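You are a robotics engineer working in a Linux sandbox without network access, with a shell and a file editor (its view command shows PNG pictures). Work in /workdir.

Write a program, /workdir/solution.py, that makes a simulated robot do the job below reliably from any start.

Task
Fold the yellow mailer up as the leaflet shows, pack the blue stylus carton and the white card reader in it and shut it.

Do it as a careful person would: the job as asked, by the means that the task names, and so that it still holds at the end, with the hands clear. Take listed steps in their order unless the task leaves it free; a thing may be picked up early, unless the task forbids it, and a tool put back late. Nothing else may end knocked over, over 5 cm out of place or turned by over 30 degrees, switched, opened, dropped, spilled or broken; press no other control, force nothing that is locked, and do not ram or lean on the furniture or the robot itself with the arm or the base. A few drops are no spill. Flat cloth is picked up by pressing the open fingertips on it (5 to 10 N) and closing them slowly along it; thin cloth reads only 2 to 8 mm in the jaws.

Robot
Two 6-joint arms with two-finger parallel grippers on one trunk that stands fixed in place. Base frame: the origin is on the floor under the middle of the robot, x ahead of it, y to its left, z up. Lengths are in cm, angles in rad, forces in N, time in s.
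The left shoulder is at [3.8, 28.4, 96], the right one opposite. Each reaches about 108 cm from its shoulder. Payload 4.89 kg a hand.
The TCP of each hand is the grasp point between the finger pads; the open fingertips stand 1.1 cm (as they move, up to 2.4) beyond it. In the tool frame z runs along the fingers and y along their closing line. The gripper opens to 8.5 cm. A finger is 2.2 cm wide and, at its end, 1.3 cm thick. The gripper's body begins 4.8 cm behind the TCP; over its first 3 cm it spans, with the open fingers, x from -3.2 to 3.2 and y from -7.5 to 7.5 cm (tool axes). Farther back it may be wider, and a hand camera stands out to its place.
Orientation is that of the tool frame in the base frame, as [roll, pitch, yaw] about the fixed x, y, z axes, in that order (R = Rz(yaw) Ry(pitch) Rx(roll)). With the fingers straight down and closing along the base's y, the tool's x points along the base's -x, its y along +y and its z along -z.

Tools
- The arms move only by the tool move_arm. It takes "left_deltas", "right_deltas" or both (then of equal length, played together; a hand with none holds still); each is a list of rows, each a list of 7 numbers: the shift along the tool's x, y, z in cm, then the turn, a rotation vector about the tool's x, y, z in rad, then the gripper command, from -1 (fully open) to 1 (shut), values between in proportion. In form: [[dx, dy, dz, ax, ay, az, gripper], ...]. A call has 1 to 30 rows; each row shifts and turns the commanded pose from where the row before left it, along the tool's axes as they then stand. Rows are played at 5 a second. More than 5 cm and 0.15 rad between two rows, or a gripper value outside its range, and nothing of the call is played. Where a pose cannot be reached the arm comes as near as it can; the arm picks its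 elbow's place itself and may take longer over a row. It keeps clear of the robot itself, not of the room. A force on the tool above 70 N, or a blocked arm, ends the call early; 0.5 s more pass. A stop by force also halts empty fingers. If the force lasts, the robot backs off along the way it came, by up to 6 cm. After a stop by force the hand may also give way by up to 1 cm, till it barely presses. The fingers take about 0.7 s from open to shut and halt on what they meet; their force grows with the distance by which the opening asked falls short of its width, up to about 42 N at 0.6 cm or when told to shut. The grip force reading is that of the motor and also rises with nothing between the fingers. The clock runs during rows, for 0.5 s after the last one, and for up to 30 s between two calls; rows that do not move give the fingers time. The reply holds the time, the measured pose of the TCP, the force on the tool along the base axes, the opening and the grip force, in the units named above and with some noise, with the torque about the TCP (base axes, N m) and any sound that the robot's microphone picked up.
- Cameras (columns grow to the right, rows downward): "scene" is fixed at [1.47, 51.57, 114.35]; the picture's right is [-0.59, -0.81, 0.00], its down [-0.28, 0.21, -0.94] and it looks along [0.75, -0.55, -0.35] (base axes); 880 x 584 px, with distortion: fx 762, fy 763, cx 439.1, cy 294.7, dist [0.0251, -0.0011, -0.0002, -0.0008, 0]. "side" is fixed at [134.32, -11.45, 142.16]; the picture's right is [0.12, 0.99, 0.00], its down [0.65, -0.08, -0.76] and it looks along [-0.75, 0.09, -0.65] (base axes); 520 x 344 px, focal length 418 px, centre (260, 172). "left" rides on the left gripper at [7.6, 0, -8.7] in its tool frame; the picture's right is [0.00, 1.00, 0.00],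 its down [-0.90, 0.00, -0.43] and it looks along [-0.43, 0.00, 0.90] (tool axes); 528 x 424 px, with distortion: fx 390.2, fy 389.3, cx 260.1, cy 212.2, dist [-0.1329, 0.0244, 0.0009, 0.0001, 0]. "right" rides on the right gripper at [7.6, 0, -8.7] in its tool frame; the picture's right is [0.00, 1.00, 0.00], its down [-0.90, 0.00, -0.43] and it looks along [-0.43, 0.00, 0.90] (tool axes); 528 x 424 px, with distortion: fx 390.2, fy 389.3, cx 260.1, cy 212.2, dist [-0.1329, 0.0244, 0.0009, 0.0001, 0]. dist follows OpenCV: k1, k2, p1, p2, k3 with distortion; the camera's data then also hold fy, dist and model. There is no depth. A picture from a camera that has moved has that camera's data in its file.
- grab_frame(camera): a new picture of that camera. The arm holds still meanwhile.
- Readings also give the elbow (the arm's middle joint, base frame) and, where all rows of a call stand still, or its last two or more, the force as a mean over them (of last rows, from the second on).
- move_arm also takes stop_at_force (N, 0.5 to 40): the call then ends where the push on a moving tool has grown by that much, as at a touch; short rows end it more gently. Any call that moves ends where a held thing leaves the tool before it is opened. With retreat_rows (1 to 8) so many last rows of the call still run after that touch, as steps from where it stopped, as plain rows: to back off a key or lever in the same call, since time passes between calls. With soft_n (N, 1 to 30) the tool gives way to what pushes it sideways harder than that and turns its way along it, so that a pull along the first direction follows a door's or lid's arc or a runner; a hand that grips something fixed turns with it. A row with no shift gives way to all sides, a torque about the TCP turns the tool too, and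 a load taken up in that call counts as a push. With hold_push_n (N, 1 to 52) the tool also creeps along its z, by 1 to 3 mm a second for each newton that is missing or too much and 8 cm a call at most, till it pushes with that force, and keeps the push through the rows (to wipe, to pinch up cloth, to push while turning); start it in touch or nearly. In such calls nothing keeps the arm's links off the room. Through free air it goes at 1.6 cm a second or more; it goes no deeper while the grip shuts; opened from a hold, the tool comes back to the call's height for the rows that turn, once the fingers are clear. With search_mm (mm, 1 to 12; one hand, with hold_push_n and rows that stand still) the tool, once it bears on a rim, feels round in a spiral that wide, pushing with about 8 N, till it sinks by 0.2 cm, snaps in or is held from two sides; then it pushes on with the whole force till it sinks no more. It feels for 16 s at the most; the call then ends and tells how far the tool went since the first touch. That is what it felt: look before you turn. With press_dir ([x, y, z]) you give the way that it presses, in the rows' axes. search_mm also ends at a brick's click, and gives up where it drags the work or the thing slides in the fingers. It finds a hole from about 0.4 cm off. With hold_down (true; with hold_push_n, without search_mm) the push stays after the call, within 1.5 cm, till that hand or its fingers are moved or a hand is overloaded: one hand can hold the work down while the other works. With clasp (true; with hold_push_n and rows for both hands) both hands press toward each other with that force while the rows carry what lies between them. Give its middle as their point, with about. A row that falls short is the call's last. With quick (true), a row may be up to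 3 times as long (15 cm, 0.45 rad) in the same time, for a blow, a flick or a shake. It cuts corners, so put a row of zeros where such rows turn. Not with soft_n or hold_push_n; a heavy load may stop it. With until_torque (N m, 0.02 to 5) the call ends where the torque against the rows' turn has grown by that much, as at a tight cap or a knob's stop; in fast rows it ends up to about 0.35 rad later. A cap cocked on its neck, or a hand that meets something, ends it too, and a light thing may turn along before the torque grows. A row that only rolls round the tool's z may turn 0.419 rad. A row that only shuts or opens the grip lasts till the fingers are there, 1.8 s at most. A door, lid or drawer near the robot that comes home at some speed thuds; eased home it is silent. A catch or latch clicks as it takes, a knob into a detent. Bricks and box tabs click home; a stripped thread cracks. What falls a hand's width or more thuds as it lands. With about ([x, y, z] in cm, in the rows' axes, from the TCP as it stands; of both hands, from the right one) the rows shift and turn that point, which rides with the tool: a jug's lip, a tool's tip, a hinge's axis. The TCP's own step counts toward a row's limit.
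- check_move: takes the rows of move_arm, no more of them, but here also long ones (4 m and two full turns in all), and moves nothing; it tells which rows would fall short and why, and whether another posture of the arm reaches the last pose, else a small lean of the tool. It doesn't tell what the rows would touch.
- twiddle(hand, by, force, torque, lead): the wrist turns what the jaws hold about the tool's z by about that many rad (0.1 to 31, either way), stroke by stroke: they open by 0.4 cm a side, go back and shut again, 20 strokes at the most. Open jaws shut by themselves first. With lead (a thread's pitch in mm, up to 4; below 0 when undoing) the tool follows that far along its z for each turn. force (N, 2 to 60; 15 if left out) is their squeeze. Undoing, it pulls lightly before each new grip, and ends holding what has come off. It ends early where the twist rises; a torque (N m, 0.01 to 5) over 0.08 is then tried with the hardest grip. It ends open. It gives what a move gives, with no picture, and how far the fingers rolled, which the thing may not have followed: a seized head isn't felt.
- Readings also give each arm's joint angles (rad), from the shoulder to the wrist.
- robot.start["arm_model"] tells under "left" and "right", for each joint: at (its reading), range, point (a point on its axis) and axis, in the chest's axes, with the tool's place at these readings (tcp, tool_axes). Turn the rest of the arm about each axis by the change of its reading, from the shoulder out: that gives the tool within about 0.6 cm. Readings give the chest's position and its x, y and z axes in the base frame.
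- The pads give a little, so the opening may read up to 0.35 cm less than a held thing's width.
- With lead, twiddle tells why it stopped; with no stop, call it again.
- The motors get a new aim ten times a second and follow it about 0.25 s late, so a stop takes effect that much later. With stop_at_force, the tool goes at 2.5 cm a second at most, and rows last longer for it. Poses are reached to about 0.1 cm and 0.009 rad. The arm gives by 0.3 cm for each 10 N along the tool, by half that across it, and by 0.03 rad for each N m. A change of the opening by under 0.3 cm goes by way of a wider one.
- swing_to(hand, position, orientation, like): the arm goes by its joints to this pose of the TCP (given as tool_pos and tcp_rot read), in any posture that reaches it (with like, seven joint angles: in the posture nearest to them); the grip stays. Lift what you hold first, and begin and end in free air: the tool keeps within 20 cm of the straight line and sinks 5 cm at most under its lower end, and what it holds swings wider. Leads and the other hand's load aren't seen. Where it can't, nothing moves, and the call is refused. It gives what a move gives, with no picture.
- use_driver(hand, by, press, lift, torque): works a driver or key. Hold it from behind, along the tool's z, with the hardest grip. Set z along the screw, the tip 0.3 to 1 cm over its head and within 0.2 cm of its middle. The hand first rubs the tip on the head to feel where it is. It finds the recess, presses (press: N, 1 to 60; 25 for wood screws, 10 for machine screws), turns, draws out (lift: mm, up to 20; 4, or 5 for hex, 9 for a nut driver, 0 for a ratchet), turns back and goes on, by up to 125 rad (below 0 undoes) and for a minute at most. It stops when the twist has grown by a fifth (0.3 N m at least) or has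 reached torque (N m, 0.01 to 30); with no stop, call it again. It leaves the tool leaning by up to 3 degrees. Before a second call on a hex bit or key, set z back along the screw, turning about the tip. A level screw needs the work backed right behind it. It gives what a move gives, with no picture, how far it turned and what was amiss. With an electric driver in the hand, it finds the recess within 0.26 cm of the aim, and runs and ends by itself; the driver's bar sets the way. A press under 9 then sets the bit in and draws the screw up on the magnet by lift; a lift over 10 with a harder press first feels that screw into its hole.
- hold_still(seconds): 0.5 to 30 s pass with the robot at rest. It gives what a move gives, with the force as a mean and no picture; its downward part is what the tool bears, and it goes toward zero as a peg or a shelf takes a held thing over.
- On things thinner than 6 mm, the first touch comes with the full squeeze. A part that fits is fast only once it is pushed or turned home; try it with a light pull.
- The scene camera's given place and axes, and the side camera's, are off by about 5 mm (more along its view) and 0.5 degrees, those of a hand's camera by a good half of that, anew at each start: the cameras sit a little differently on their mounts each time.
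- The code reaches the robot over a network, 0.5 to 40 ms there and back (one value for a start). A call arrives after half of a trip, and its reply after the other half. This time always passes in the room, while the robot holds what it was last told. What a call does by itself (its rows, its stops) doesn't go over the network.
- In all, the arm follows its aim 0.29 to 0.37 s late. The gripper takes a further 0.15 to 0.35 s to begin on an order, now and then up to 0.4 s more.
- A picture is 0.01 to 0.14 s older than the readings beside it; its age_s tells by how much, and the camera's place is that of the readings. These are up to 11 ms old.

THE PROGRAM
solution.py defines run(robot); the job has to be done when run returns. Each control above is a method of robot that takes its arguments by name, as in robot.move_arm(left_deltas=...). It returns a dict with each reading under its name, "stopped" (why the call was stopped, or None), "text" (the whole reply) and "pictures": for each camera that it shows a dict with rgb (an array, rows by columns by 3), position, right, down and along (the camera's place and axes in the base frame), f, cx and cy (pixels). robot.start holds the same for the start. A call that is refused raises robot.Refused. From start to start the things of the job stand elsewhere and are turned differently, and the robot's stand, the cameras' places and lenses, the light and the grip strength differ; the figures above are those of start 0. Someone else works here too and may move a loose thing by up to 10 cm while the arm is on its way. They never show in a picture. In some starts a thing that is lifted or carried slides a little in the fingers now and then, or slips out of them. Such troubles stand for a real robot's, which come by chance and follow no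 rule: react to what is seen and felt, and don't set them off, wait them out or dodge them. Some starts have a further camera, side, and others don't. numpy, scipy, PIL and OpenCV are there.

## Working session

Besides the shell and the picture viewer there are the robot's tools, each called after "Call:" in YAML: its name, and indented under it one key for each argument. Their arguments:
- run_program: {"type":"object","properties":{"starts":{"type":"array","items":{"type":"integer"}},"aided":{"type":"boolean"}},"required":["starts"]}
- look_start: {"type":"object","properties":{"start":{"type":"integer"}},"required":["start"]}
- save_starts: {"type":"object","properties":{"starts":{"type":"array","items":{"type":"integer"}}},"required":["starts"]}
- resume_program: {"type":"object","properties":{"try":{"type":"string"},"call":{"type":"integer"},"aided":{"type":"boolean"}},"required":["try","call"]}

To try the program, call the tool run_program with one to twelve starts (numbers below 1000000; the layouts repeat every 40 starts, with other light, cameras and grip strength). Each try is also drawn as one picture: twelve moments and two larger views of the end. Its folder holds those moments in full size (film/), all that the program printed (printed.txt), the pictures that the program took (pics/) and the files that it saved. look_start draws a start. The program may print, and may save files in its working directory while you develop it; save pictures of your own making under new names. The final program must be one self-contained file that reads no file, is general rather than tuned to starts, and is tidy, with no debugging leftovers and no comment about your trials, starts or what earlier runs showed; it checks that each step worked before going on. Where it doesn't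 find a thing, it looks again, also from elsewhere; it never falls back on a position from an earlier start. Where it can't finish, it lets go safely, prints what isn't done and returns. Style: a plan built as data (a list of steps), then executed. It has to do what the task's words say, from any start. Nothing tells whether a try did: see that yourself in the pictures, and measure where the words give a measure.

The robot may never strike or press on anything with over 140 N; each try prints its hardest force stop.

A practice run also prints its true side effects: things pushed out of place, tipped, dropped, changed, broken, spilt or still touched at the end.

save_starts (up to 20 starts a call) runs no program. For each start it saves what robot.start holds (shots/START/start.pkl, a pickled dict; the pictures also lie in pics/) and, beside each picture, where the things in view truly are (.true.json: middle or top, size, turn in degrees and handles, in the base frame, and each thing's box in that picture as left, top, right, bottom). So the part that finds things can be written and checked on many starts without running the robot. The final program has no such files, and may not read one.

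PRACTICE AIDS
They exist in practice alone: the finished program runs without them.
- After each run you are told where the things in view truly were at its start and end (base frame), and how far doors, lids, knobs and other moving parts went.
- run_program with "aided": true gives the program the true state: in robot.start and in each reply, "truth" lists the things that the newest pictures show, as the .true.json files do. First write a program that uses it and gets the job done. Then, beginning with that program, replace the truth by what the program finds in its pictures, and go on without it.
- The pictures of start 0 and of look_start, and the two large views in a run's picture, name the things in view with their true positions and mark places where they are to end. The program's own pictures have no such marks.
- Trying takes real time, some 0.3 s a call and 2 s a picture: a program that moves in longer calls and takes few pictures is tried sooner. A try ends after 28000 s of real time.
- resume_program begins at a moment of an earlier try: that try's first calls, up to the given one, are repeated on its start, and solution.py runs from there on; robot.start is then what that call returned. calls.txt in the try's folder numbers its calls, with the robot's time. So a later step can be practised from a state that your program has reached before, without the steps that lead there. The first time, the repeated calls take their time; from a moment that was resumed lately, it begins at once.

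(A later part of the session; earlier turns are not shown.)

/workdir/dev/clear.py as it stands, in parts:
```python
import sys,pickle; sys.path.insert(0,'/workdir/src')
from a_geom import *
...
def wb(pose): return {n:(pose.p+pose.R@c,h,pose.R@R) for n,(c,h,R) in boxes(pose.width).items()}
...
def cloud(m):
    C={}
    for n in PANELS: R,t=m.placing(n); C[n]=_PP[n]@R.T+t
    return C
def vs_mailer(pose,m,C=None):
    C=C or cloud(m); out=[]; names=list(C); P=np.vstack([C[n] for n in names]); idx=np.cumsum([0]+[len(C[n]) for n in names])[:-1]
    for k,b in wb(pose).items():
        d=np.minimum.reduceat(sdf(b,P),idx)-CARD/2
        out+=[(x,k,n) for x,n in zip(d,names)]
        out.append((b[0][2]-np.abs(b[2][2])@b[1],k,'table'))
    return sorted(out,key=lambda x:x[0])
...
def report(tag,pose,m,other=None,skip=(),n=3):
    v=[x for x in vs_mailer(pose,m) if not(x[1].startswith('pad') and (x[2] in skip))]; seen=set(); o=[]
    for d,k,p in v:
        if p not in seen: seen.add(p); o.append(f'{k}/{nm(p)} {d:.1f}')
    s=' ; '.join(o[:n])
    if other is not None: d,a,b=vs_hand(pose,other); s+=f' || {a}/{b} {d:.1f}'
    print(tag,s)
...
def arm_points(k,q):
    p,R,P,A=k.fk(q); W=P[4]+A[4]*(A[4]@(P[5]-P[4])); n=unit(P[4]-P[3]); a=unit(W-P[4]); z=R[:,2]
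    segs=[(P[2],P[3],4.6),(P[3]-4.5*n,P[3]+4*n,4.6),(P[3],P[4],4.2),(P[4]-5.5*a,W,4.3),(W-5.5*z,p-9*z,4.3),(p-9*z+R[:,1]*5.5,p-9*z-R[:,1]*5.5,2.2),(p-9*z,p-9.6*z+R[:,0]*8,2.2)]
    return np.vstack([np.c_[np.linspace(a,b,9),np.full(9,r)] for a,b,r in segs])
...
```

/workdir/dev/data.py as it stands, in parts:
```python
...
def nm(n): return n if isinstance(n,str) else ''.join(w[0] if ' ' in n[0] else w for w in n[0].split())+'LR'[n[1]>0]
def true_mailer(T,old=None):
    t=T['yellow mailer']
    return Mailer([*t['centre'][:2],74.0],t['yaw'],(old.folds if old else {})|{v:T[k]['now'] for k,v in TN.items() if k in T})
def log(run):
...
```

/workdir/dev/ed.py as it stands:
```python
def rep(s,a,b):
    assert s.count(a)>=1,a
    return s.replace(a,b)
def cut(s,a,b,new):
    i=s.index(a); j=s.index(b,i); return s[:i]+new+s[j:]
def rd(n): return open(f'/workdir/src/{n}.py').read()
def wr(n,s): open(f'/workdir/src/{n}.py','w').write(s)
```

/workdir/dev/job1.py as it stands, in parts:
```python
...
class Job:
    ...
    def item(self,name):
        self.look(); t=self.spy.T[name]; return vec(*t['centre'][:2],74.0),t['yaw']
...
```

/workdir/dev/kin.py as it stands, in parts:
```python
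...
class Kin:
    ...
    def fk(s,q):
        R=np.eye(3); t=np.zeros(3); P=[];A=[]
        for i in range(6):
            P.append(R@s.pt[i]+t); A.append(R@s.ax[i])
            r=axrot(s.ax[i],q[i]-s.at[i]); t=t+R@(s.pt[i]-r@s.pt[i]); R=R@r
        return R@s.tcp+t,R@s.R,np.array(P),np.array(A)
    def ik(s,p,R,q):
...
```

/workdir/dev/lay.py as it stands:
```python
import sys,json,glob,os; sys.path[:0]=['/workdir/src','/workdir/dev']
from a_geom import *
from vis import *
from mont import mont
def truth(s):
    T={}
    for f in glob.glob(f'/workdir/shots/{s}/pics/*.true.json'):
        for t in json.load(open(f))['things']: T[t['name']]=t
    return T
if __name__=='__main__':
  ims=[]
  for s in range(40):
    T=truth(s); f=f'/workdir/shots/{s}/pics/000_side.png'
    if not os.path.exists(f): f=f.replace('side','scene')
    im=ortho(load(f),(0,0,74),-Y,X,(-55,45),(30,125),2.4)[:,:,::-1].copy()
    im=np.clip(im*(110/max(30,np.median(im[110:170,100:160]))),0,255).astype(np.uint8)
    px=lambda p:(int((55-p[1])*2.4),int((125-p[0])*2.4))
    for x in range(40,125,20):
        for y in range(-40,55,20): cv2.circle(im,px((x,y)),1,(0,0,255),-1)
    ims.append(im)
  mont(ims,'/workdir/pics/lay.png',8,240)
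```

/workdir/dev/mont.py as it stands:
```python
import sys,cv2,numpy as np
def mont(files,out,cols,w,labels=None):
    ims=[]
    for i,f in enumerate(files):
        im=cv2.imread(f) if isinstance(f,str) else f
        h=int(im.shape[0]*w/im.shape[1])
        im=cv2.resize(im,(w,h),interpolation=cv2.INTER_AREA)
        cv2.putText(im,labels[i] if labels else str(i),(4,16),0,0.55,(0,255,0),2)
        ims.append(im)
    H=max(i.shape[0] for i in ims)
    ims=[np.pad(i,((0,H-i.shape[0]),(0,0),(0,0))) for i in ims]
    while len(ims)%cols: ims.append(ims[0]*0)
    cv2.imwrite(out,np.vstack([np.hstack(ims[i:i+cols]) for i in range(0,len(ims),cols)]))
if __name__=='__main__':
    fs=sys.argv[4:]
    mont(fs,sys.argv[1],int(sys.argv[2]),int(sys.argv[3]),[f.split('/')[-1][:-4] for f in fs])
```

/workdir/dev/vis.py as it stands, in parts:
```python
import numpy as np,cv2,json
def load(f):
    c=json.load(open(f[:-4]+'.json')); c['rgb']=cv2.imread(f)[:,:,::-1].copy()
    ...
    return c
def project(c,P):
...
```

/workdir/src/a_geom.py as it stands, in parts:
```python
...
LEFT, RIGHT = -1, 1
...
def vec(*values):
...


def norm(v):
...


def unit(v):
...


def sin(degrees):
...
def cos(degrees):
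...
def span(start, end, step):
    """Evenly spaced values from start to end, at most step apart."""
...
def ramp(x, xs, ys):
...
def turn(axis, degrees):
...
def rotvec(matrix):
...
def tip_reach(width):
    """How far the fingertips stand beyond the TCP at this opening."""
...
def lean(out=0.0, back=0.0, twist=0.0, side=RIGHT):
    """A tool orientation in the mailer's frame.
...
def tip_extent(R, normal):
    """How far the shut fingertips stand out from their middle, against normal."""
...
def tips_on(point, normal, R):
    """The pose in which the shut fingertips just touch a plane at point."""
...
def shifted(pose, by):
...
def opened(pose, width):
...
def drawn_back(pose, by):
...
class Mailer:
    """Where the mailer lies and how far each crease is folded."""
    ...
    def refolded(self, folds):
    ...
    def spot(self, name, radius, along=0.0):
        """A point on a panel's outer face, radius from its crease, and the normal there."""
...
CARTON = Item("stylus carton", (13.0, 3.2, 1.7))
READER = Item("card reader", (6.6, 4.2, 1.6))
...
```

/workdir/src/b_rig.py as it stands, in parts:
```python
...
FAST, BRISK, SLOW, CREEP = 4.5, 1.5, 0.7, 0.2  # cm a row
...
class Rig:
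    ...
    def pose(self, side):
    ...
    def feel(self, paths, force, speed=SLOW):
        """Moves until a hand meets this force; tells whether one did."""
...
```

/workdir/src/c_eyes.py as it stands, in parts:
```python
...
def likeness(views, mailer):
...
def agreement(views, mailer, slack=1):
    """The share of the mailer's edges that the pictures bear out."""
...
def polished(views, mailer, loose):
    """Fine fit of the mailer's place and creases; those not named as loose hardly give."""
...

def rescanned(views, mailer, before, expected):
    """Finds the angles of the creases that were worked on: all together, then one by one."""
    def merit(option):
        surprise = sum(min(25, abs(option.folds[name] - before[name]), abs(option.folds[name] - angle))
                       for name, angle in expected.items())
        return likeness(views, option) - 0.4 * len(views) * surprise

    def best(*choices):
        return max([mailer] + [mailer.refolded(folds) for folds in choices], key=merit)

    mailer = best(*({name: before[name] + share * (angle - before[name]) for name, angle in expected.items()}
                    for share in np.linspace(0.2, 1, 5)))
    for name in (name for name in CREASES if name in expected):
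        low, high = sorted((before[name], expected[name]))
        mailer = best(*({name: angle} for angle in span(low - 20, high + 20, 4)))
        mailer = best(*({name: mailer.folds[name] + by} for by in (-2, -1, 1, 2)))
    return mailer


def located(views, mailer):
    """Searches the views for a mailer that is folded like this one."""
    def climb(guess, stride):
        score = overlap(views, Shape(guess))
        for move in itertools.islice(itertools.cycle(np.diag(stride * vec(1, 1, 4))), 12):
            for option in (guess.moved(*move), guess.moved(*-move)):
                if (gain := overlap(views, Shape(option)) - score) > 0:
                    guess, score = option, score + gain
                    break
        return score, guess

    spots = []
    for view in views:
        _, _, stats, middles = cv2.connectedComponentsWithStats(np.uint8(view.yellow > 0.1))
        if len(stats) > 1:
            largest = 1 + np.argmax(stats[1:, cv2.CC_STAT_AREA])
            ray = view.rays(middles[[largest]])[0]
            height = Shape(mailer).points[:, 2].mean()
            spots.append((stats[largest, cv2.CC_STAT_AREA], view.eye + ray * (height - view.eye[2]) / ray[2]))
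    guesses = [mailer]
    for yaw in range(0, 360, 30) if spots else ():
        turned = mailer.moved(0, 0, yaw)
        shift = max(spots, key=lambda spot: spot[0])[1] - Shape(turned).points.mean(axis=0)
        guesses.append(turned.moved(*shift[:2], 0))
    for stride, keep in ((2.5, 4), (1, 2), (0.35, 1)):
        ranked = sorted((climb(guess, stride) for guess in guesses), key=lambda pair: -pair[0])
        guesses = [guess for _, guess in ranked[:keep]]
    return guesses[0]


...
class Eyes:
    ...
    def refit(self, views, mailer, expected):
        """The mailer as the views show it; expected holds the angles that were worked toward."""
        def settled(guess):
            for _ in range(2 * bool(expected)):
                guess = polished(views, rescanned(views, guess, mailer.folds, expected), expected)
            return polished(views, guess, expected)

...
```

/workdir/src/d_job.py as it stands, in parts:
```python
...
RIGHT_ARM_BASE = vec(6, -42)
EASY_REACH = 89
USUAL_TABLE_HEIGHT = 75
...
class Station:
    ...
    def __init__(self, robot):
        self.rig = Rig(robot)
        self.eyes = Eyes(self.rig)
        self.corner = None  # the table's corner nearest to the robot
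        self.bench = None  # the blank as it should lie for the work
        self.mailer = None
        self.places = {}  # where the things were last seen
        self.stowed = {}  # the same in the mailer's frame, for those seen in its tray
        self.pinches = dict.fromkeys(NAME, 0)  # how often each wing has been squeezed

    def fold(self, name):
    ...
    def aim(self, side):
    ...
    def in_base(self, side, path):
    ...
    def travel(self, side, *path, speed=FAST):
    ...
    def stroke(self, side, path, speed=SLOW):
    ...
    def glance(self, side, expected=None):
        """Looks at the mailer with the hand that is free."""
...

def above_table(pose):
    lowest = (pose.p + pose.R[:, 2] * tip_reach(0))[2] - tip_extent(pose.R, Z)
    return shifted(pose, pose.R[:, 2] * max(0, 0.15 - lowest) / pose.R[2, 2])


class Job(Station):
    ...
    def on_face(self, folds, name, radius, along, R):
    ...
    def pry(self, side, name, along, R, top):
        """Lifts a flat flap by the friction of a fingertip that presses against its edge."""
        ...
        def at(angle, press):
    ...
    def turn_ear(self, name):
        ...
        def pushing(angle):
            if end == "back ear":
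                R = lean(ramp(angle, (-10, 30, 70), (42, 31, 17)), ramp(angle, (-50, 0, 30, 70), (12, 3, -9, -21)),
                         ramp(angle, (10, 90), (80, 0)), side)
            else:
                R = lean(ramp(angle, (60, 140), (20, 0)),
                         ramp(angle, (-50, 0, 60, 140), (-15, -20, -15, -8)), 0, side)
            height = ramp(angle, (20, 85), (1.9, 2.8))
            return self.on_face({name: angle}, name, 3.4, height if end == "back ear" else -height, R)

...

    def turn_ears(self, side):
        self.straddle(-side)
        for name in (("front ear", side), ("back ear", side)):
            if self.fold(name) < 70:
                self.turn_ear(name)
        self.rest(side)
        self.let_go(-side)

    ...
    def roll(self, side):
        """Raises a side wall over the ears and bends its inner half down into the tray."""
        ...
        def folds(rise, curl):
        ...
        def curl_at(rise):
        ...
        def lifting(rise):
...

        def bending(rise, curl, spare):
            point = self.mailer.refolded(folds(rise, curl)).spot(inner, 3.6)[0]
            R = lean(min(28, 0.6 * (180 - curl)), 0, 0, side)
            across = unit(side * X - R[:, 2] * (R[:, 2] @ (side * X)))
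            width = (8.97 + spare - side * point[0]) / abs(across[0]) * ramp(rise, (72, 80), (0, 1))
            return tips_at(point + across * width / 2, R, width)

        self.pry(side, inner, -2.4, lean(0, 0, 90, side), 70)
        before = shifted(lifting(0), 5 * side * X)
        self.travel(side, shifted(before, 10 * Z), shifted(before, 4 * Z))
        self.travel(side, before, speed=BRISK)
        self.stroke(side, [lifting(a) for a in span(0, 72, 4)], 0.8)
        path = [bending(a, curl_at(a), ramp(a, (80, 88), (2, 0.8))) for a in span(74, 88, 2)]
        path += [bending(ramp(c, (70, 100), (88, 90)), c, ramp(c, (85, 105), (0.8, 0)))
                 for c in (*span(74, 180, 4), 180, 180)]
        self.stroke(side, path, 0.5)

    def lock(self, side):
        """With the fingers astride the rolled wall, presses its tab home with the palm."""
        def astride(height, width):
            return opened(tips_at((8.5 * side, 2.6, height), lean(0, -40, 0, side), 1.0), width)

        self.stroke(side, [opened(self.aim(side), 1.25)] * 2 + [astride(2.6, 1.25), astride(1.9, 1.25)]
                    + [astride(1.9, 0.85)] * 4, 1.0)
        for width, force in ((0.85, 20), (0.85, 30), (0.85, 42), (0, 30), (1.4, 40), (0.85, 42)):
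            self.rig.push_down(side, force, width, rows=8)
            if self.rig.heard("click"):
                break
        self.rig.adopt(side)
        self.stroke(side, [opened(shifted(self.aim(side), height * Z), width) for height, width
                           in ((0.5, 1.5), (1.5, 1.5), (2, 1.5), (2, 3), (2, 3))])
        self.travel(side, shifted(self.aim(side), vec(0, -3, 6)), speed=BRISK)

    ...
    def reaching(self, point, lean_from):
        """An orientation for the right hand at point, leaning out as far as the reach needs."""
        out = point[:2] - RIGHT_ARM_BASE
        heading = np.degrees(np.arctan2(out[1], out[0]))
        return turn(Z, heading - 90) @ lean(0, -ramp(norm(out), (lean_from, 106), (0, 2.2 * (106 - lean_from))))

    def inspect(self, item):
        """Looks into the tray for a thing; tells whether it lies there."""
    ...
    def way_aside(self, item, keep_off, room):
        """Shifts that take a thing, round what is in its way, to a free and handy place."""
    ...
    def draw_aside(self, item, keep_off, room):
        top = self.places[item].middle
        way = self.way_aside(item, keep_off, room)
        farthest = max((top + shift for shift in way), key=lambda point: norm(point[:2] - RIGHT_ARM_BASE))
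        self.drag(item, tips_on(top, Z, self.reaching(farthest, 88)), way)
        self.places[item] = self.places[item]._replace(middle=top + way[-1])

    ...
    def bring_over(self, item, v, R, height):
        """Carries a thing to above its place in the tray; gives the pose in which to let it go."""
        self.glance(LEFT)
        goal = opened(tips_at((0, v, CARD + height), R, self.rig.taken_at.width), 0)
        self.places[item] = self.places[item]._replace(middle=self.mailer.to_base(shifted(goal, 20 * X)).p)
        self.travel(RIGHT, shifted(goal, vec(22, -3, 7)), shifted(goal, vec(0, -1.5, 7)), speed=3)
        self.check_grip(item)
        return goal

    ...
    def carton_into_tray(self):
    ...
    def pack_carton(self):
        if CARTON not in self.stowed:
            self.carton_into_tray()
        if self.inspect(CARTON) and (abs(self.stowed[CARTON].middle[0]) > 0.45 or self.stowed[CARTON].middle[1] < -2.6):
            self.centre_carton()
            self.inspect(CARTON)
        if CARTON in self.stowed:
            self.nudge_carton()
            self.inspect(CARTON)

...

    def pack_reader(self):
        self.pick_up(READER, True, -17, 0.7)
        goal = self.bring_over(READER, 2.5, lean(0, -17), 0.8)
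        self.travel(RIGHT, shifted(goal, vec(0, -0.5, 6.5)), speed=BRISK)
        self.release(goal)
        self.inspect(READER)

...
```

```bash
cd /workdir/runs/040_start43/pics && python3 /workdir/dev/mont.py /tmp/m.png 3 500 179_left.png 180_right.png 186_left.png 201_left.png 202_right.png 218_left.png; ls | grep -c png; cd /workdir/dev; python3 - <<'E'
from data import *
L=log('040_start43')
for e in L:
    if e['kind']=='refit' and 140<e['n']<222:
        t=true_mailer(e['T']); print(e['n'],[v['file'][-13:] for v in e['views']],t.origin,t.yaw,{nm(k):round(v) for k,v in t.folds.items() if abs(v)>2}, 'before',np.round(e['before'][0],2),round(e['before'][1],1),{nm(k):round(v) for k,v in e['before'][2].items() if abs(v)>2})
E
```

```text
61
145 ['/179_left.png', '180_right.png'] [58.8 16.4 74. ] -88.0 {'front': 79, 'back': 74, 'tuck': 16, 'feL': -33, 'beL': -10, 'feR': 78, 'beR': 79} before [58.84 16.46 73.98] 271.6 {'front': 86, 'back': 86, 'tuck': 16, 'feL': -34, 'beL': -12, 'feR': -33, 'beR': -13}
150 ['/186_left.png'] [58.8 16.4 74. ] -88.0 {'front': 79, 'back': 74, 'tuck': 16, 'feL': -33, 'beL': -10, 'feR': 78, 'beR': 79} before [58.84 16.49 73.98] 271.7 {'front': 80, 'back': 75, 'tuck': 17, 'feL': -34, 'beL': -13, 'feR': 81, 'beR': 79}
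165 ['/201_left.png', '202_right.png'] [57.9 14.9 74. ] -85.0 {'front': 75, 'back': 83, 'tuck': 16, 'feL': 80, 'beL': 48, 'wingL': 18, 'feR': 78, 'beR': 79} before [58.78 16.55 73.98] 271.6 {'front': 80, 'back': 75, 'tuck': 17, 'feL': -34, 'beL': -13, 'feR': 81, 'beR': 79}
170 ['/208_left.png'] [57.9 14.9 74. ] -85.0 {'front': 75, 'back': 83, 'tuck': 16, 'feL': 80, 'beL': 48, 'wingL': 18, 'feR': 78, 'beR': 79} before [57.95 14.92 73.98] 275.0 {'front': 75, 'back': 82, 'tuck': 16, 'feL': 81, 'beL': 47, 'feR': 81, 'beR': 80}
180 ['/218_left.png', '219_right.png'] [58.  14.9 74. ] -85.0 {'front': 75, 'back': 73, 'tuck': 16, 'feL': 80, 'beL': 82, 'wingL': 18, 'feR': 78, 'beR': 79} before [57.88 14.95 73.98] 274.8 {'front': 75, 'back': 82, 'tuck': 16, 'feL': 81, 'beL': 47, 'feR': 81, 'beR': 80}
185 ['/224_left.png'] [58.  14.9 74. ] -85.0 {'front': 75, 'back': 73, 'tuck': 16, 'feL': 80, 'beL': 82, 'wingL': 18, 'feR': 78, 'beR': 79} before [57.98 14.89 73.98] 275.0 {'front': 75, 'back': 72, 'tuck': 15, 'feL': 81, 'beL': 83, 'feR': 81, 'beR': 80}
192 ['/232_left.png'] [58.3 14.9 74. ] -86.0 {'front': 88, 'back': 86, 'tuck': 16, 'feL': 80, 'beL': 82, 'wingL': 18, 'feR': 78, 'beR': 79} before [57.99 14.96 73.98] 274.8 {'front': 75, 'back': 72, 'tuck': 15, 'feL': 81, 'beL': 83, 'feR': 81, 'beR': 80}
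198 ['/239_left.png'] [58.4 14.7 74. ] -86.0 {'front': 88, 'back': 86, 'tuck': 16, 'feL': 80, 'beL': 82, 'innerL': 30, 'wingL': 18, 'feR': 78, 'beR': 79} before [58.34 15.05 73.98] 274.2 {'front': 88, 'back': 87, 'tuck': 15, 'feL': 81, 'beL': 83, 'feR': 81, 'beR': 80}
220 ['/262_left.png', '263_right.png'] [59. 15. 74.] -88.0 {'front': 83, 'back': 66, 'tuck': 16, 'feL': 81, 'beL': 82, 'outerL': 52, 'topL': 27, 'innerL': 71, 'wingL': 56, 'feR': 78, 'beR': 79} before [58.43 14.73 73.98] 274.1 {'front': 88, 'back': 87, 'tuck': 15, 'feL': 81, 'beL': 83, 'innerL': 29, 'feR': 81, 'beR': 80}
```

View /tmp/m.png

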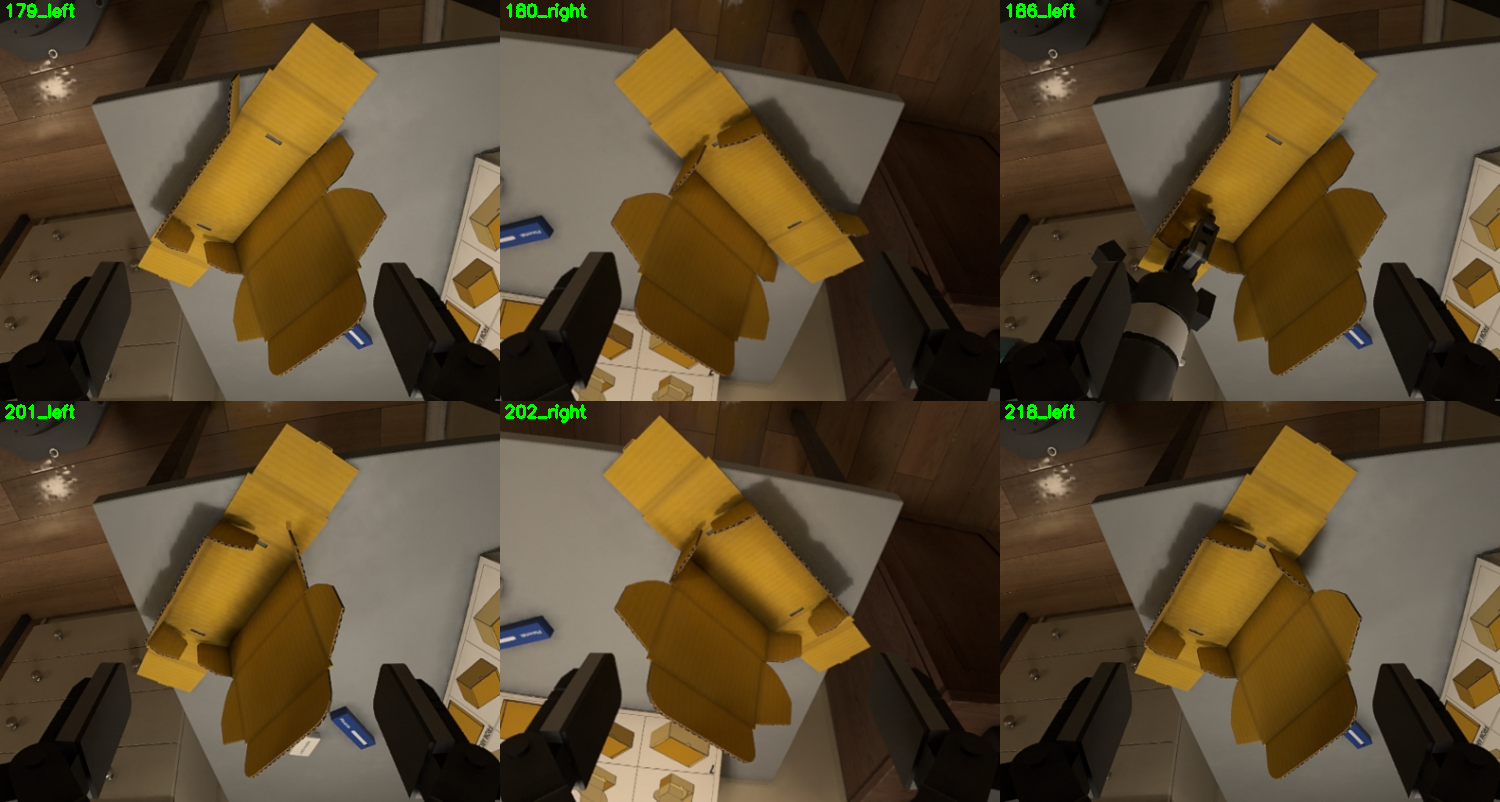

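```bash
cd /workdir/runs; d(){ awk -v a=$2 -v b=$3 '$1>=a&&$1<=b{printf "%s:%.1f%s ",$1,$2-p,($4=="grab_frame"?"g":"")} {p=$2}' $1/calls.txt; echo; }; d 040_start43 125 165; d 040_start44 123 162;  grep -n "beL=" 038_start4*/printed.txt | cut -c1-120; d 038_start43 128 168; cd ../dev; cat > /tmp/ear.py <<'E'
import sys; sys.path[:0]=['/workdir/dev','/workdir/src']
from clear import *
side=LEFT
for back in (68,74,80,85):
  m=Mailer((0,0,0),0,{'front':79,'back':back,'tuck':16,('front ear',side):80,('back ear',side):-11}); name=('back ear',side)
  def pushing(angle):
    R = lean(ramp(angle, (-10, 30, 70), (42, 31, 17)), ramp(angle, (-50, 0, 30, 70), (12, 3, -9, -21)), ramp(angle, (10, 90), (80, 0)), side)
    return tips_on(*m.refolded({name:angle}).spot(name,3.4,ramp(angle, (20, 85), (1.9, 2.8))),R)
  print('back',back)
  for b in (9,6,3): report(f' d{b}',drawn_back(pushing(-33),b),m)
  for a in (-33,-20,-10,0,15,30,50,70,100,130,160): report(f' {a}',pushing(a),m.refolded({name:max(a,-11)}),skip=(name,))
E
python3 /tmp/ear.py | sed -n 16,30p
```

```text
125:6.4 126:3.2 127:1.3 128:1.5 129:0.0g 130:3.1 131:1.3 132:6.8 133:1.4 134:2.7 135:1.7 136:3.7 137:6.9 138:3.1 139:3.1 140:1.7 141:2.3 142:1.7 143:3.3 144:0.0g 145:0.0g 146:6.0 147:2.3 148:1.3 149:1.5 150:0.0g 151:4.2 152:6.9 153:1.4 154:2.7 155:1.7 156:1.3 157:3.7 158:1.5 159:5.3 160:1.7 161:2.3 162:1.7 163:3.1 164:0.0g 165:0.1g 
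123:8.0 124:2.2 125:1.3 126:1.4 127:0.1g 128:3.8 129:6.8 130:1.3 131:2.7 132:1.6 133:3.4 134:6.9 135:2.8 136:3.1 137:1.7 138:2.2 139:1.7 140:3.2 141:0.0g 142:0.1g 143:5.5 144:2.5 145:1.2 146:1.5 147:0.0g 148:3.2 149:6.8 150:1.3 151:2.7 152:2.5 153:3.4 154:6.8 155:3.1 156:3.0 157:1.6 158:2.3 159:1.6 160:3.1 161:0.0g 162:0.0g 
038_start41/printed.txt:13:#123 t291  back=84 beL=-9 beR=-9 @ 59.4 16.5 74.2 -86.0 0
038_start41/printed.txt:15:#163 t399  front=74 back=68 feL=84 beL=83
038_start41/printed.txt:19:#198 t496  feL=89 beL=89 outerL=90 topL=85 innerL=94
038_start42/printed.txt:15:#129 t294  back=84 beL=-9 beR=-9 @ 55.8 11.5 74.2 -86.0 0
038_start42/printed.txt:17:#169 t404  front=75 back=70 feL=82 beL=81
038_start42/printed.txt:21:#204 t500  front=85 back=82 feL=89 beL=89 outerL=90 topL=80 innerL=99
038_start43/printed.txt:13:#124 t300  back=85 beL=-10 beR=-10
038_start43/printed.txt:15:#165 t411  front=75 back=70 feL=80 beL=81
038_start43/printed.txt:19:#199 t508  front=83 back=83 feL=89 beL=89 outerL=90 topL=81 innerL=98
128:1.5 129:0.0g 130:3.0 131:7.0 132:1.4 133:2.7 134:2.6 135:3.5 136:6.9 137:3.1 138:3.1 139:1.7 140:2.3 141:1.7 142:3.1 143:0.0g 144:0.0g 145:7.6 146:2.4 147:1.3 148:1.5 149:0.0g 150:4.2 151:6.9 152:1.3 153:2.7 154:1.7 155:1.3 156:3.5 157:6.9 158:3.0 159:3.2 160:1.7 161:2.3 162:1.6 163:4.1 164:0.0g 165:0.1g 166:6.8 167:2.5 168:1.3 
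back 74
 d9 pad_b-/wingL 3.6 ; pad-/back earL 5.5 ; pad+/table 6.7
 d6 pad-/back earL 2.8 ; link-/wingL 2.9 ; pad+/table 4.5
 d3 pad_b-/back earL 0.9 ; knuckle-/wingL 2.2 ; pad+/table 2.3
 -33 pad+/table 0.1 ; knuckle-/back earL 0.4 ; box/wingL 1.3
 -20 pad+/table 0.3 ; link-/back earL 0.6 ; box/wingL 0.9
 -10 pad+/table 0.5 ; link-/back earL 0.9 ; box/wingL 1.4
 0 pad+/table 0.7 ; link-/back earL 1.0 ; pad-/outerL 1.2
 15 pad-/outerL 1.0 ; pad+/table 1.1 ; link-/back earL 1.1
 30 link-/back earL 1.2 ; pad+/outerL 1.3 ; pad+/table 1.5
 50 link-/back earL 1.6 ; pad+/outerL 1.9 ; pad+/table 2.2
 70 link-/back earL 1.9 ; knuckle-/front earL 2.1 ; pad+/outerL 2.5
 100 link-/front earL 1.8 ; link-/back earL 2.5 ; pad-/back 2.6
 130 link+/front earL 1.4 ; pad+/back 2.2 ; link-/back earL 2.8
 160 pad+/back 1.1 ; pad_b-/lid 2.3 ; link+/front earL 2.4
```

```bash
cd /workdir/dev; cat > /tmp/rch.py <<'E'
import sys; sys.path[:0]=['/workdir/dev','/workdir/src']
from clear import *
k=KIN[RIGHT]; print(k.pt,k.ax,k.rng)
B=vec(6,-42)
def ok(P):
    q=k.at.copy(); p0,R0=k.fk(q)[:2]; w=rotvec(P.R@R0.T)
    for f in(.25,.5,.75,1): q,o=k.ik(p0+(P.p-p0)*f,Rotation.from_rotvec(w*f).as_matrix()@R0,q)
    return o and q[2]>.12 and bool(np.all((q>k.rng[:,0])&(q<k.rng[:,1]))),q
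for head in (5,15,25):
  for tw in (0,90,-90):
    row=[]
    for ln in (0,20,30,40,50,60,70):
        R=turn(Z,head-90)@lean(0,-ln,tw); best=None
        for d in np.arange(88,120,1.):
            P=tips_on(vec(*(B+d*vec(cos(head),sin(head))),75.6),Z,R); o,q=ok(P)
            if not o: break
            best=d,q,P
        if best:
            d,q,P=best; Q=arm_points(k,q); low=min(b[0][2]-np.abs(b[2][2])@b[1] for n,b in wb(P).items() if not n.startswith('pad'))
            row.append(f'{ln}:{d:.0f}(arm{(Q[:45,2]-Q[:45,3]).min()-74:.0f},h{low-74:.1f})')
    print(head,tw,*row)
E
OMP_NUM_THREADS=1 python3 /tmp/rch.py; python3 - <<'E'
import sys; sys.path[:0]=['/workdir/dev','/workdir/src']
from lay import truth
import numpy as np
o=[]
for s in range(40):
    try: T=truth(s)
    except Exception as e: continue
    o.append([np.hypot(T[n]['centre'][0]-6,T[n]['centre'][1]+42) for n in('blue stylus carton','white card reader') if n in T])
print(np.round(sorted(x[0] for x in o))); print(np.round(sorted(x[1] for x in o if len(x)>1)))
E
```

```text
[[  6.   -42.    96.  ]
 [  7.29 -28.26  96.  ]
 [ 13.08 -41.96 137.91]
 [ 49.74 -45.39 124.45]
 [ 50.92 -32.75 124.45]
 [ 60.88 -33.68 114.45]] [[ 0.    0.    1.  ]
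 [ 0.09  1.    0.  ]
 [ 0.09  1.    0.  ]
 [-0.09 -1.    0.  ]
 [-1.    0.09  0.  ]
 [-0.   -0.   -1.  ]] [[-2.97  2.97]
 [-1.66  1.95]
 [ 0.03  2.86]
 [-1.15  4.76]
 [-2.97  2.97]
 [-3.05  3.05]]
5 0 0:92(arm9,h5.4) 20:101(arm8,h4.8) 30:104(arm8,h4.4) 40:107(arm7,h3.9) 50:108(arm3,h2.4) 60:109(arm-2,h0.2) 70:108(arm-7,h-2.2)
5 90 0:92(arm9,h5.4) 20:101(arm8,h4.7) 30:104(arm8,h3.4) 40:107(arm7,h1.9) 50:108(arm3,h0.3) 60:109(arm-2,h-1.1) 70:108(arm-7,h-2.3)
5 -90 0:92(arm9,h5.4) 20:101(arm8,h4.7) 30:104(arm8,h3.4) 40:107(arm7,h1.9) 50:108(arm3,h0.3) 60:109(arm-2,h-1.1) 70:108(arm-7,h-2.3)
15 0 0:92(arm9,h5.4) 20:101(arm8,h4.8) 30:104(arm8,h4.4) 40:107(arm7,h3.9) 50:108(arm3,h2.4) 60:109(arm-2,h0.2) 70:108(arm-7,h-2.2)
15 90 0:92(arm9,h5.4) 20:101(arm8,h4.7) 30:104(arm8,h3.4) 40:107(arm7,h1.9) 50:108(arm3,h0.3) 60:109(arm-2,h-1.1) 70:108(arm-7,h-2.3)
15 -90 0:92(arm9,h5.4) 20:101(arm8,h4.7) 30:104(arm8,h3.4) 40:107(arm7,h1.9) 50:108(arm3,h0.3) 60:109(arm-2,h-1.1) 70:108(arm-7,h-2.3)
25 0 0:92(arm9,h5.4) 20:101(arm8,h4.8) 30:104(arm8,h4.4) 40:107(arm7,h3.9) 50:108(arm3,h2.4) 60:109(arm-2,h0.2) 70:108(arm-7,h-2.2)
25 90 0:92(arm9,h5.4) 20:101(arm8,h4.7) 30:104(arm8,h3.4) 40:107(arm7,h1.9) 50:108(arm3,h0.3) 60:109(arm-2,h-1.1) 70:108(arm-7,h-2.3)
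25 -90 0:92(arm9,h5.4) 20:101(arm8,h4.7) 30:104(arm8,h3.4) 40:107(arm7,h1.9) 50:108(arm3,h0.3) 60:109(arm-2,h-1.1) 70:108(arm-7,h-2.3)
[ 74.  82.  83.  83.  85.  86.  86.  88.  89.  89.  91.  91.  94.  94.
  95.  95.  96.  96.  96.  97.  97.  98.  99.  99.  99. 100. 100. 100.
 100. 101. 102. 102. 102. 102. 102. 103. 103. 104. 105. 106.]
[ 73.  75.  76.  78.  80.  81.  82.  82.  83.  83.  84.  85.  86.  86.
  86.  86.  87.  87.  88.  88.  88.  89.  89.  89.  90.  91.  91.  92.
  93.  94.  94.  94.  96.  99.  99.  99.  99.  99. 102. 103.]
```

```bash
cd /workdir/dev; cat > /tmp/roll.py <<'E'
import sys; sys.path[:0]=['/workdir/dev','/workdir/src']
from clear import *
import clear
g=dict(vars(clear))
for f in('b_rig.py','d_job.py'): exec(compile(open('/workdir/src/'+f).read(),f,'exec'),g)
J=g['Job']
def paths(m,act):
    j=J.__new__(J); j.mailer=m; out=[]
    j.travel=lambda s,*p,**k: out.extend(('t',x) for x in p); j.stroke=lambda s,p,*a: out.extend(('s',x) for x in p); j.glance=lambda *a:None
    j.aim=lambda s:out[-1][1]
    class R:
        push_down=adopt=staticmethod(lambda *a,**k:None); heard=staticmethod(lambda s:True)
    j.rig=R; act(j); return out
if __name__=='__main__':
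  for side in (LEFT,RIGHT):
   for back,w in ((84,0),(87,0),(87,18)):
    m=Mailer((0,0,0),0,{'front':86,'back':back,'tuck':16,('front ear',side):80,('back ear',side):81,('inner',side):30,('wing',side):w})
    P=paths(m,lambda j:(j.roll(side),j.lock(side))); C={k:v for k,v in cloud(m).items() if k in(('wing',side),'lid')}
    r=[[x for x in vs_mailer(p,m,C) if x[2]!='table'][0] for _,p in P]
    print(side,back,w,' '.join(f'{i}{P[i][0]}:{x[1]}/{nm(x[2])[0]}{x[0]:.1f}' for i,x in enumerate(r) if x[0]<1.2 and i%2==0))
E
OMP_NUM_THREADS=1 python3 /tmp/roll.py
```

```text
-1 84 0 32s:box/w1.2 34s:box/w0.9 36s:box/w0.8 38s:box/w0.8 40s:box/w0.7 42s:box/w0.7 44s:box/w0.7 46s:box/w0.6 48s:box/w0.6 50s:box/w0.7 52s:box/w0.7 54s:box/w0.7 56s:box/w0.7 58s:box/l0.7 60s:box/l0.7
-1 87 0 32s:box/w0.7 34s:box/w0.3 36s:box/w0.1 38s:box/w0.1 40s:box/w0.1 42s:box/w0.0 44s:box/w0.0 46s:box/w0.0 48s:box/w0.0 50s:box/w0.0 52s:box/w0.0 54s:box/w0.1 56s:box/w0.1 58s:box/l0.1 60s:box/l0.1
-1 87 18 32s:box/w0.7 34s:box/w0.2 36s:box/w-0.3 38s:box/w-0.6 40s:box/w-1.0 42s:box/w-1.2 44s:box/w-1.4 46s:box/w-1.4 48s:box/w-1.3 50s:box/w-1.1 52s:box/w-0.9 54s:box/w-0.8 56s:box/w-0.6 58s:box/w-0.5 60s:box/w-0.5
1 84 0 32s:box/w1.2 34s:box/w0.9 36s:box/w0.8 38s:box/w0.8 40s:box/w0.7 42s:box/w0.7 44s:box/w0.7 46s:box/w0.6 48s:box/w0.6 50s:box/w0.7 52s:box/w0.7 54s:box/w0.7 56s:box/w0.7 58s:box/l0.7 60s:box/l0.7
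1 87 0 32s:box/w0.7 34s:box/w0.3 36s:box/w0.1 38s:box/w0.1 40s:box/w0.1 42s:box/w0.1 44s:box/w0.0 46s:box/w0.0 48s:box/w0.0 50s:box/w0.0 52s:box/w0.0 54s:box/w0.1 56s:box/w0.1 58s:box/l0.1 60s:box/l0.1
1 87 18 32s:box/w0.7 34s:box/w0.2 36s:box/w-0.3 38s:box/w-0.6 40s:box/w-1.0 42s:box/w-1.2 44s:box/w-1.4 46s:box/w-1.4 48s:box/w-1.3 50s:box/w-1.1 52s:box/w-0.9 54s:box/w-0.8 56s:box/w-0.6 58s:box/w-0.5 60s:box/w-0.5
```

```bash
cd /workdir/dev && cat > /tmp/e2.py <<'E'
import sys; sys.path.insert(0,'/workdir/dev')
from ed import *
s=rd('d_job')
# ears
s=rep(s,'''def above_table(pose):
    lowest = (pose.p + pose.R[:, 2] * tip_reach(0))[2] - tip_extent(pose.R, Z)
    return shifted(pose, pose.R[:, 2] * max(0, 0.15 - lowest) / pose.R[2, 2])''','''def above_table(pose, gap=0.15):
    """The pose drawn back so far that the shut fingertips clear the table by gap."""
    lowest = (pose.p + pose.R[:, 2] * tip_reach(0))[2] - tip_extent(pose.R, Z)
    return shifted(pose, pose.R[:, 2] * max(0, gap - lowest) / pose.R[2, 2])''')
s=cut(s,'''            return self.on_face({name: angle}, name, 3.4, height if''','    def turn_ears','''            along = height if end == "back ear" else -height
            return above_table(self.on_face({name: angle}, name, 3.4, along, R), 0.6)

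        angles = span(self.fold(name) - 20, 160, 7)
        self.travel(side, drawn_back(pushing(angles[0]), 9), pushing(angles[0]))
        self.rig.feel(self.in_base(side, [pushing(a) for a in (*angles, 160)]), 12, 1.0)
        reached = min(angles, key=lambda a: norm(pushing(a).p - self.aim(side).p))
        self.stroke(side, [pushing(a) for a in span(reached, min(reached, 70), 10)], BRISK)
        self.travel(side, shifted(drawn_back(self.aim(side), 9), side * X))

''')
# roll
s=rep(s,'''            R = lean(min(28, 0.6 * (180 - curl)), 0, 0, side)
            across = unit(side * X - R[:, 2] * (R[:, 2] @ (side * X)))
''','''            R = lean(min(28, 0.6 * (180 - curl)), 0, 0, side) @ turn(Y, ramp(rise, (72, 86), (0, -9)))
            across = -side * R[:, 1]
''')
s=cut(s,'''        self.pry(side, inner, -2.4''','    def lock','''        if self.fold(outer) < 35:
            self.pry(side, inner, -2.4, lean(0, 0, 90, side), 70)
            before = shifted(lifting(0), 5 * side * X)
            self.travel(side, shifted(before, 10 * Z), shifted(before, 4 * Z))
            self.travel(side, before, speed=BRISK)
            self.stroke(side, [lifting(a) for a in span(0, 72, 4)], 0.8)
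            curl, path = 74, [bending(a, curl_at(a), ramp(a, (80, 88), (2, 0.8))) for a in span(74, 88, 2)]
        else:  # the wall has been rolled and has sprung back
            curl, path = np.clip(self.fold(top) + self.fold(inner) - 20, 74, 95), []
            before = shifted(bending(88, curl, 0.8), 6 * side * X)
            self.travel(side, shifted(before, 10 * Z), before)
        path += [bending(ramp(c, (70, 100), (88, 90)), c, ramp(c, (85, 105), (0.8, 0)))
                 for c in (*span(curl, 180, 4), 180, 180)]
        self.stroke(side, path, 0.5)

''')
# reach
s=rep(s,"lean(0, -ramp(norm(out), (lean_from, 106), (0, 2.2 * (106 - lean_from))))","lean(0, -2.25 * np.clip(norm(out) - lean_from, 0, FULL_REACH - lean_from))")
s=rep(s,"EASY_REACH = 89","EASY_REACH, FULL_REACH = 89, 108")
s=rep(s,'''        top = self.places[item].middle
        way = self.way_aside(item, keep_off, room)
''','''        middle, yaw = self.places[item]
        spots = [middle + turn(Z, yaw) @ X * share * (item.size[0] / 2 - 1.5) for share in span(-1, 1, 0.25)]
        top = min(spots, key=lambda spot: norm(spot - middle) + 10 * max(102, norm(spot[:2] - RIGHT_ARM_BASE)))
        way = self.way_aside(item, keep_off, room)
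''')
s=rep(s,"._replace(middle=top + way[-1])","._replace(middle=middle + way[-1])")
# a thing may have fallen into the tray
s=rep(s,'''        self.stowed = {}  # the same in the mailer's frame, for those seen in its tray
''','''        self.stowed = {}  # the same in the mailer's frame, for those seen in its tray
        self.carried = set()  # the things that have been on their way to the tray
''')
s=rep(s,"        self.glance(LEFT)\n        goal = opened(","        self.glance(LEFT)\n        self.carried.add(item)\n        goal = opened(")
s=rep(s,"        if CARTON not in self.stowed:\n            self.carton_into_tray()","        if not (CARTON in self.carried and self.inspect(CARTON)):\n            self.carton_into_tray()")
s=rep(s,"    def pack_reader(self):\n","    def pack_reader(self):\n        if READER in self.carried and self.inspect(READER):\n            return\n")
wr('d_job',s)
s=rd('c_eyes')
s=cut(s,'def rescanned','def located','''def rescanned(views, mailer, before, expected, margin):
    """Finds the angles of the creases that were worked on: all together, then one by one."""
    def merit(option):
        surprise = sum(min(25, abs(option.folds[name] - before[name]), abs(option.folds[name] - angle))
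                       for name, angle in expected.items())
        return likeness(views, option) - 0.4 * len(views) * surprise

    def best(*choices):
        return max([mailer] + [mailer.refolded(folds) for folds in choices], key=merit)

    mailer = best(*({name: before[name] + share * (angle - before[name]) for name, angle in expected.items()}
                    for share in np.linspace(0.2, 1, 5)))
    for name in (name for name in CREASES if name in expected):
        low, high = sorted((before[name], expected[name]))
        mailer = best(*({name: angle} for angle in span(low - 20, high + margin, 4)))
        mailer = best(*({name: mailer.folds[name] + by} for by in (-2, -1, 1, 2)))
    return mailer


''')
s=s[:s.index('        def settled(guess):')]+'''        def settled(guess, loose=expected, margin=20):
            for _ in range(2 * bool(loose)):
                guess = polished(views, rescanned(views, guess, mailer.folds, loose, margin), expected)
            return polished(views, guess, expected)

        def best(*options):
            return max(options, key=lambda option: likeness(views, option))

        fit, slack = settled(mailer), 1 if self.calibrated else 4
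        if agreement(views, fit, slack) < 0.74:
            guesses = [mailer] + [mailer.refolded(expected)] * bool(expected)
            fit = best(fit, *(settled(located(views, guess)) for guess in guesses))
        if self.calibrated and len(views) > 1 and agreement(views, fit) < 0.85:
            fit = best(fit, settled(fit, mailer.folds | expected, 60))
        return fit if agreement(views, fit, slack) > 0.55 else None
'''
wr('c_eyes',s)
E
python3 /tmp/e2.py; OMP_NUM_THREADS=1 python3 /tmp/roll.py | cut -c1-200; cat evalv.py | head -50
```

```text
-1 84 0 
-1 87 0 
-1 87 18 34s:box/w1.0 36s:box/w0.6 38s:box/w0.3 40s:box/w0.2 42s:box/w0.2 44s:box/w0.2 46s:box/w0.2 48s:box/w0.2 50s:box/w0.2 52s:box/w0.4 54s:box/w0.6 56s:box/w0.8 58s:box/w0.9 60s:box/w0.9
1 84 0 
1 87 0 
1 87 18 34s:box/w1.0 36s:box/w0.6 38s:box/w0.3 40s:box/w0.3 42s:box/w0.2 44s:box/w0.2 46s:box/w0.2 48s:box/w0.2 50s:box/w0.2 52s:box/w0.4 54s:box/w0.6 56s:box/w0.8 58s:box/w0.9 60s:box/w0.9
import sys,time; sys.path.insert(0,'/workdir/dev')
from data import *
exec(open('/workdir/src/c_eyes.py').read())
EXP={'front':85,'back':84,'lid':0,'tuck':15}
def expect(working,m,t,last,n):
    w=set(working); 
    if not w: return {}
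    if n==1:
        ch=[k for k in CREASES if abs(t.folds[k]-last.folds[k])>3]
        if 'back' in ch: return {'back':58,'tuck':15,'front':m.folds['front']} if 'lid' in w else {'back':86,'front':86}
        return {k:28 for k in ch}
    ex={n:m.folds[n] for n in w}
    if ('front ear',LEFT) in w and ('front ear',RIGHT) in w: ex|={'front':86,('front ear',LEFT):-30,('front ear',RIGHT):-30}
    elif 'back' in w and 'lid' in w: ex|={'back':84,'tuck':15,'front':m.folds['front'],('back ear',LEFT):-10,('back ear',RIGHT):-10}
    else:
        for n in w:
            if n in('front','back'): continue
            ex[n]={'tuck':88 if 'lid' in w else 68,'lid':90}.get(n,{'outer':90,'top':85,'inner':95,'wing':90}.get(n[0],80))
            if n[0]=='outer': ex|={('front ear',n[1]):90,('back ear',n[1]):90}
        if 'lid' in w: ex|={'back':90,'front':85}
    return ex
def draw(v,m,S=1.6,crop=330):
    im=v.bgr; mid=v.project(m.origin+m.R@vec(0,3,4)).astype(int); x0,y0=np.clip(mid-crop//2,0,(528-crop,424-crop))
    im=cv2.resize(np.clip(im[y0:y0+crop,x0:x0+crop]*(1.4-.5*(v.free[y0:y0+crop,x0:x0+crop,None]<.5)),0,255).astype(np.uint8),None,fx=S,fy=S,interpolation=cv2.INTER_CUBIC)
    e=Edges(Shape(m),v)
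    for q,s in zip((e.pixels-(x0,y0)+.5)*S-.5,e.support()): cv2.circle(im,tuple(np.round(q).astype(int)),1,(255,255,0) if s>.5 else (0,0,255),-1)
    return im
def views(e,eyes):
    out=[]
    for v in e['views']:
        p=load(v['file']); w=View(p,v['side'],hands(v)).remounted(eyes.errors[v['side']]); w.bgr=p['rgb'][:,:,::-1]; out.append(w)
    return out
def diff(m,t,lim=2.5):
    d=t.R.T@(m.origin-t.origin)
    return f"d({d[0]:.2f},{d[1]:.2f},{wrap(m.yaw-t.yaw):.1f}) "+' '.join(f"{nm(n)}{m.folds[n]:.0f}/{t.folds[n]:.0f}" for n in CREASES if abs(m.folds[n]-t.folds[n])>lim*(3 if n[0] in('top','inner') and t.folds[n]>60 else 1))
if __name__=='__main__':
  show=[int(a) for a in sys.argv[2:]]; ims=[]; lb=[]
  for run in sys.argv[1].split(','):
    L=log(run); eyes=Eyes(None); m=None; t=None; seen=set()
    for i,e in enumerate(L):
        if e['kind'] in('hand','find'): continue
        last=t; t=true_mailer(e['T'],t); vs=views(e,eyes); t0=time.time(); extra=''
        if e['kind']=='survey':
            m=eyes.find_blank(vs,Mailer((60,0,75),0)); extra=f"z{m.origin[2]:.2f} corner {table_corner(vs,m.origin)}"
        elif e['kind']=='calibrate':
            m.origin[2]=74; m=eyes.calibrate(vs,m); extra=str(list(eyes.errors.values())); vs=views(e,eyes)
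        else:
            f=eyes.refit(vs,m,expect(e['working'],m,t,last,len(vs)))
            if f is None: extra='LOST'; f=t
            m=f
```

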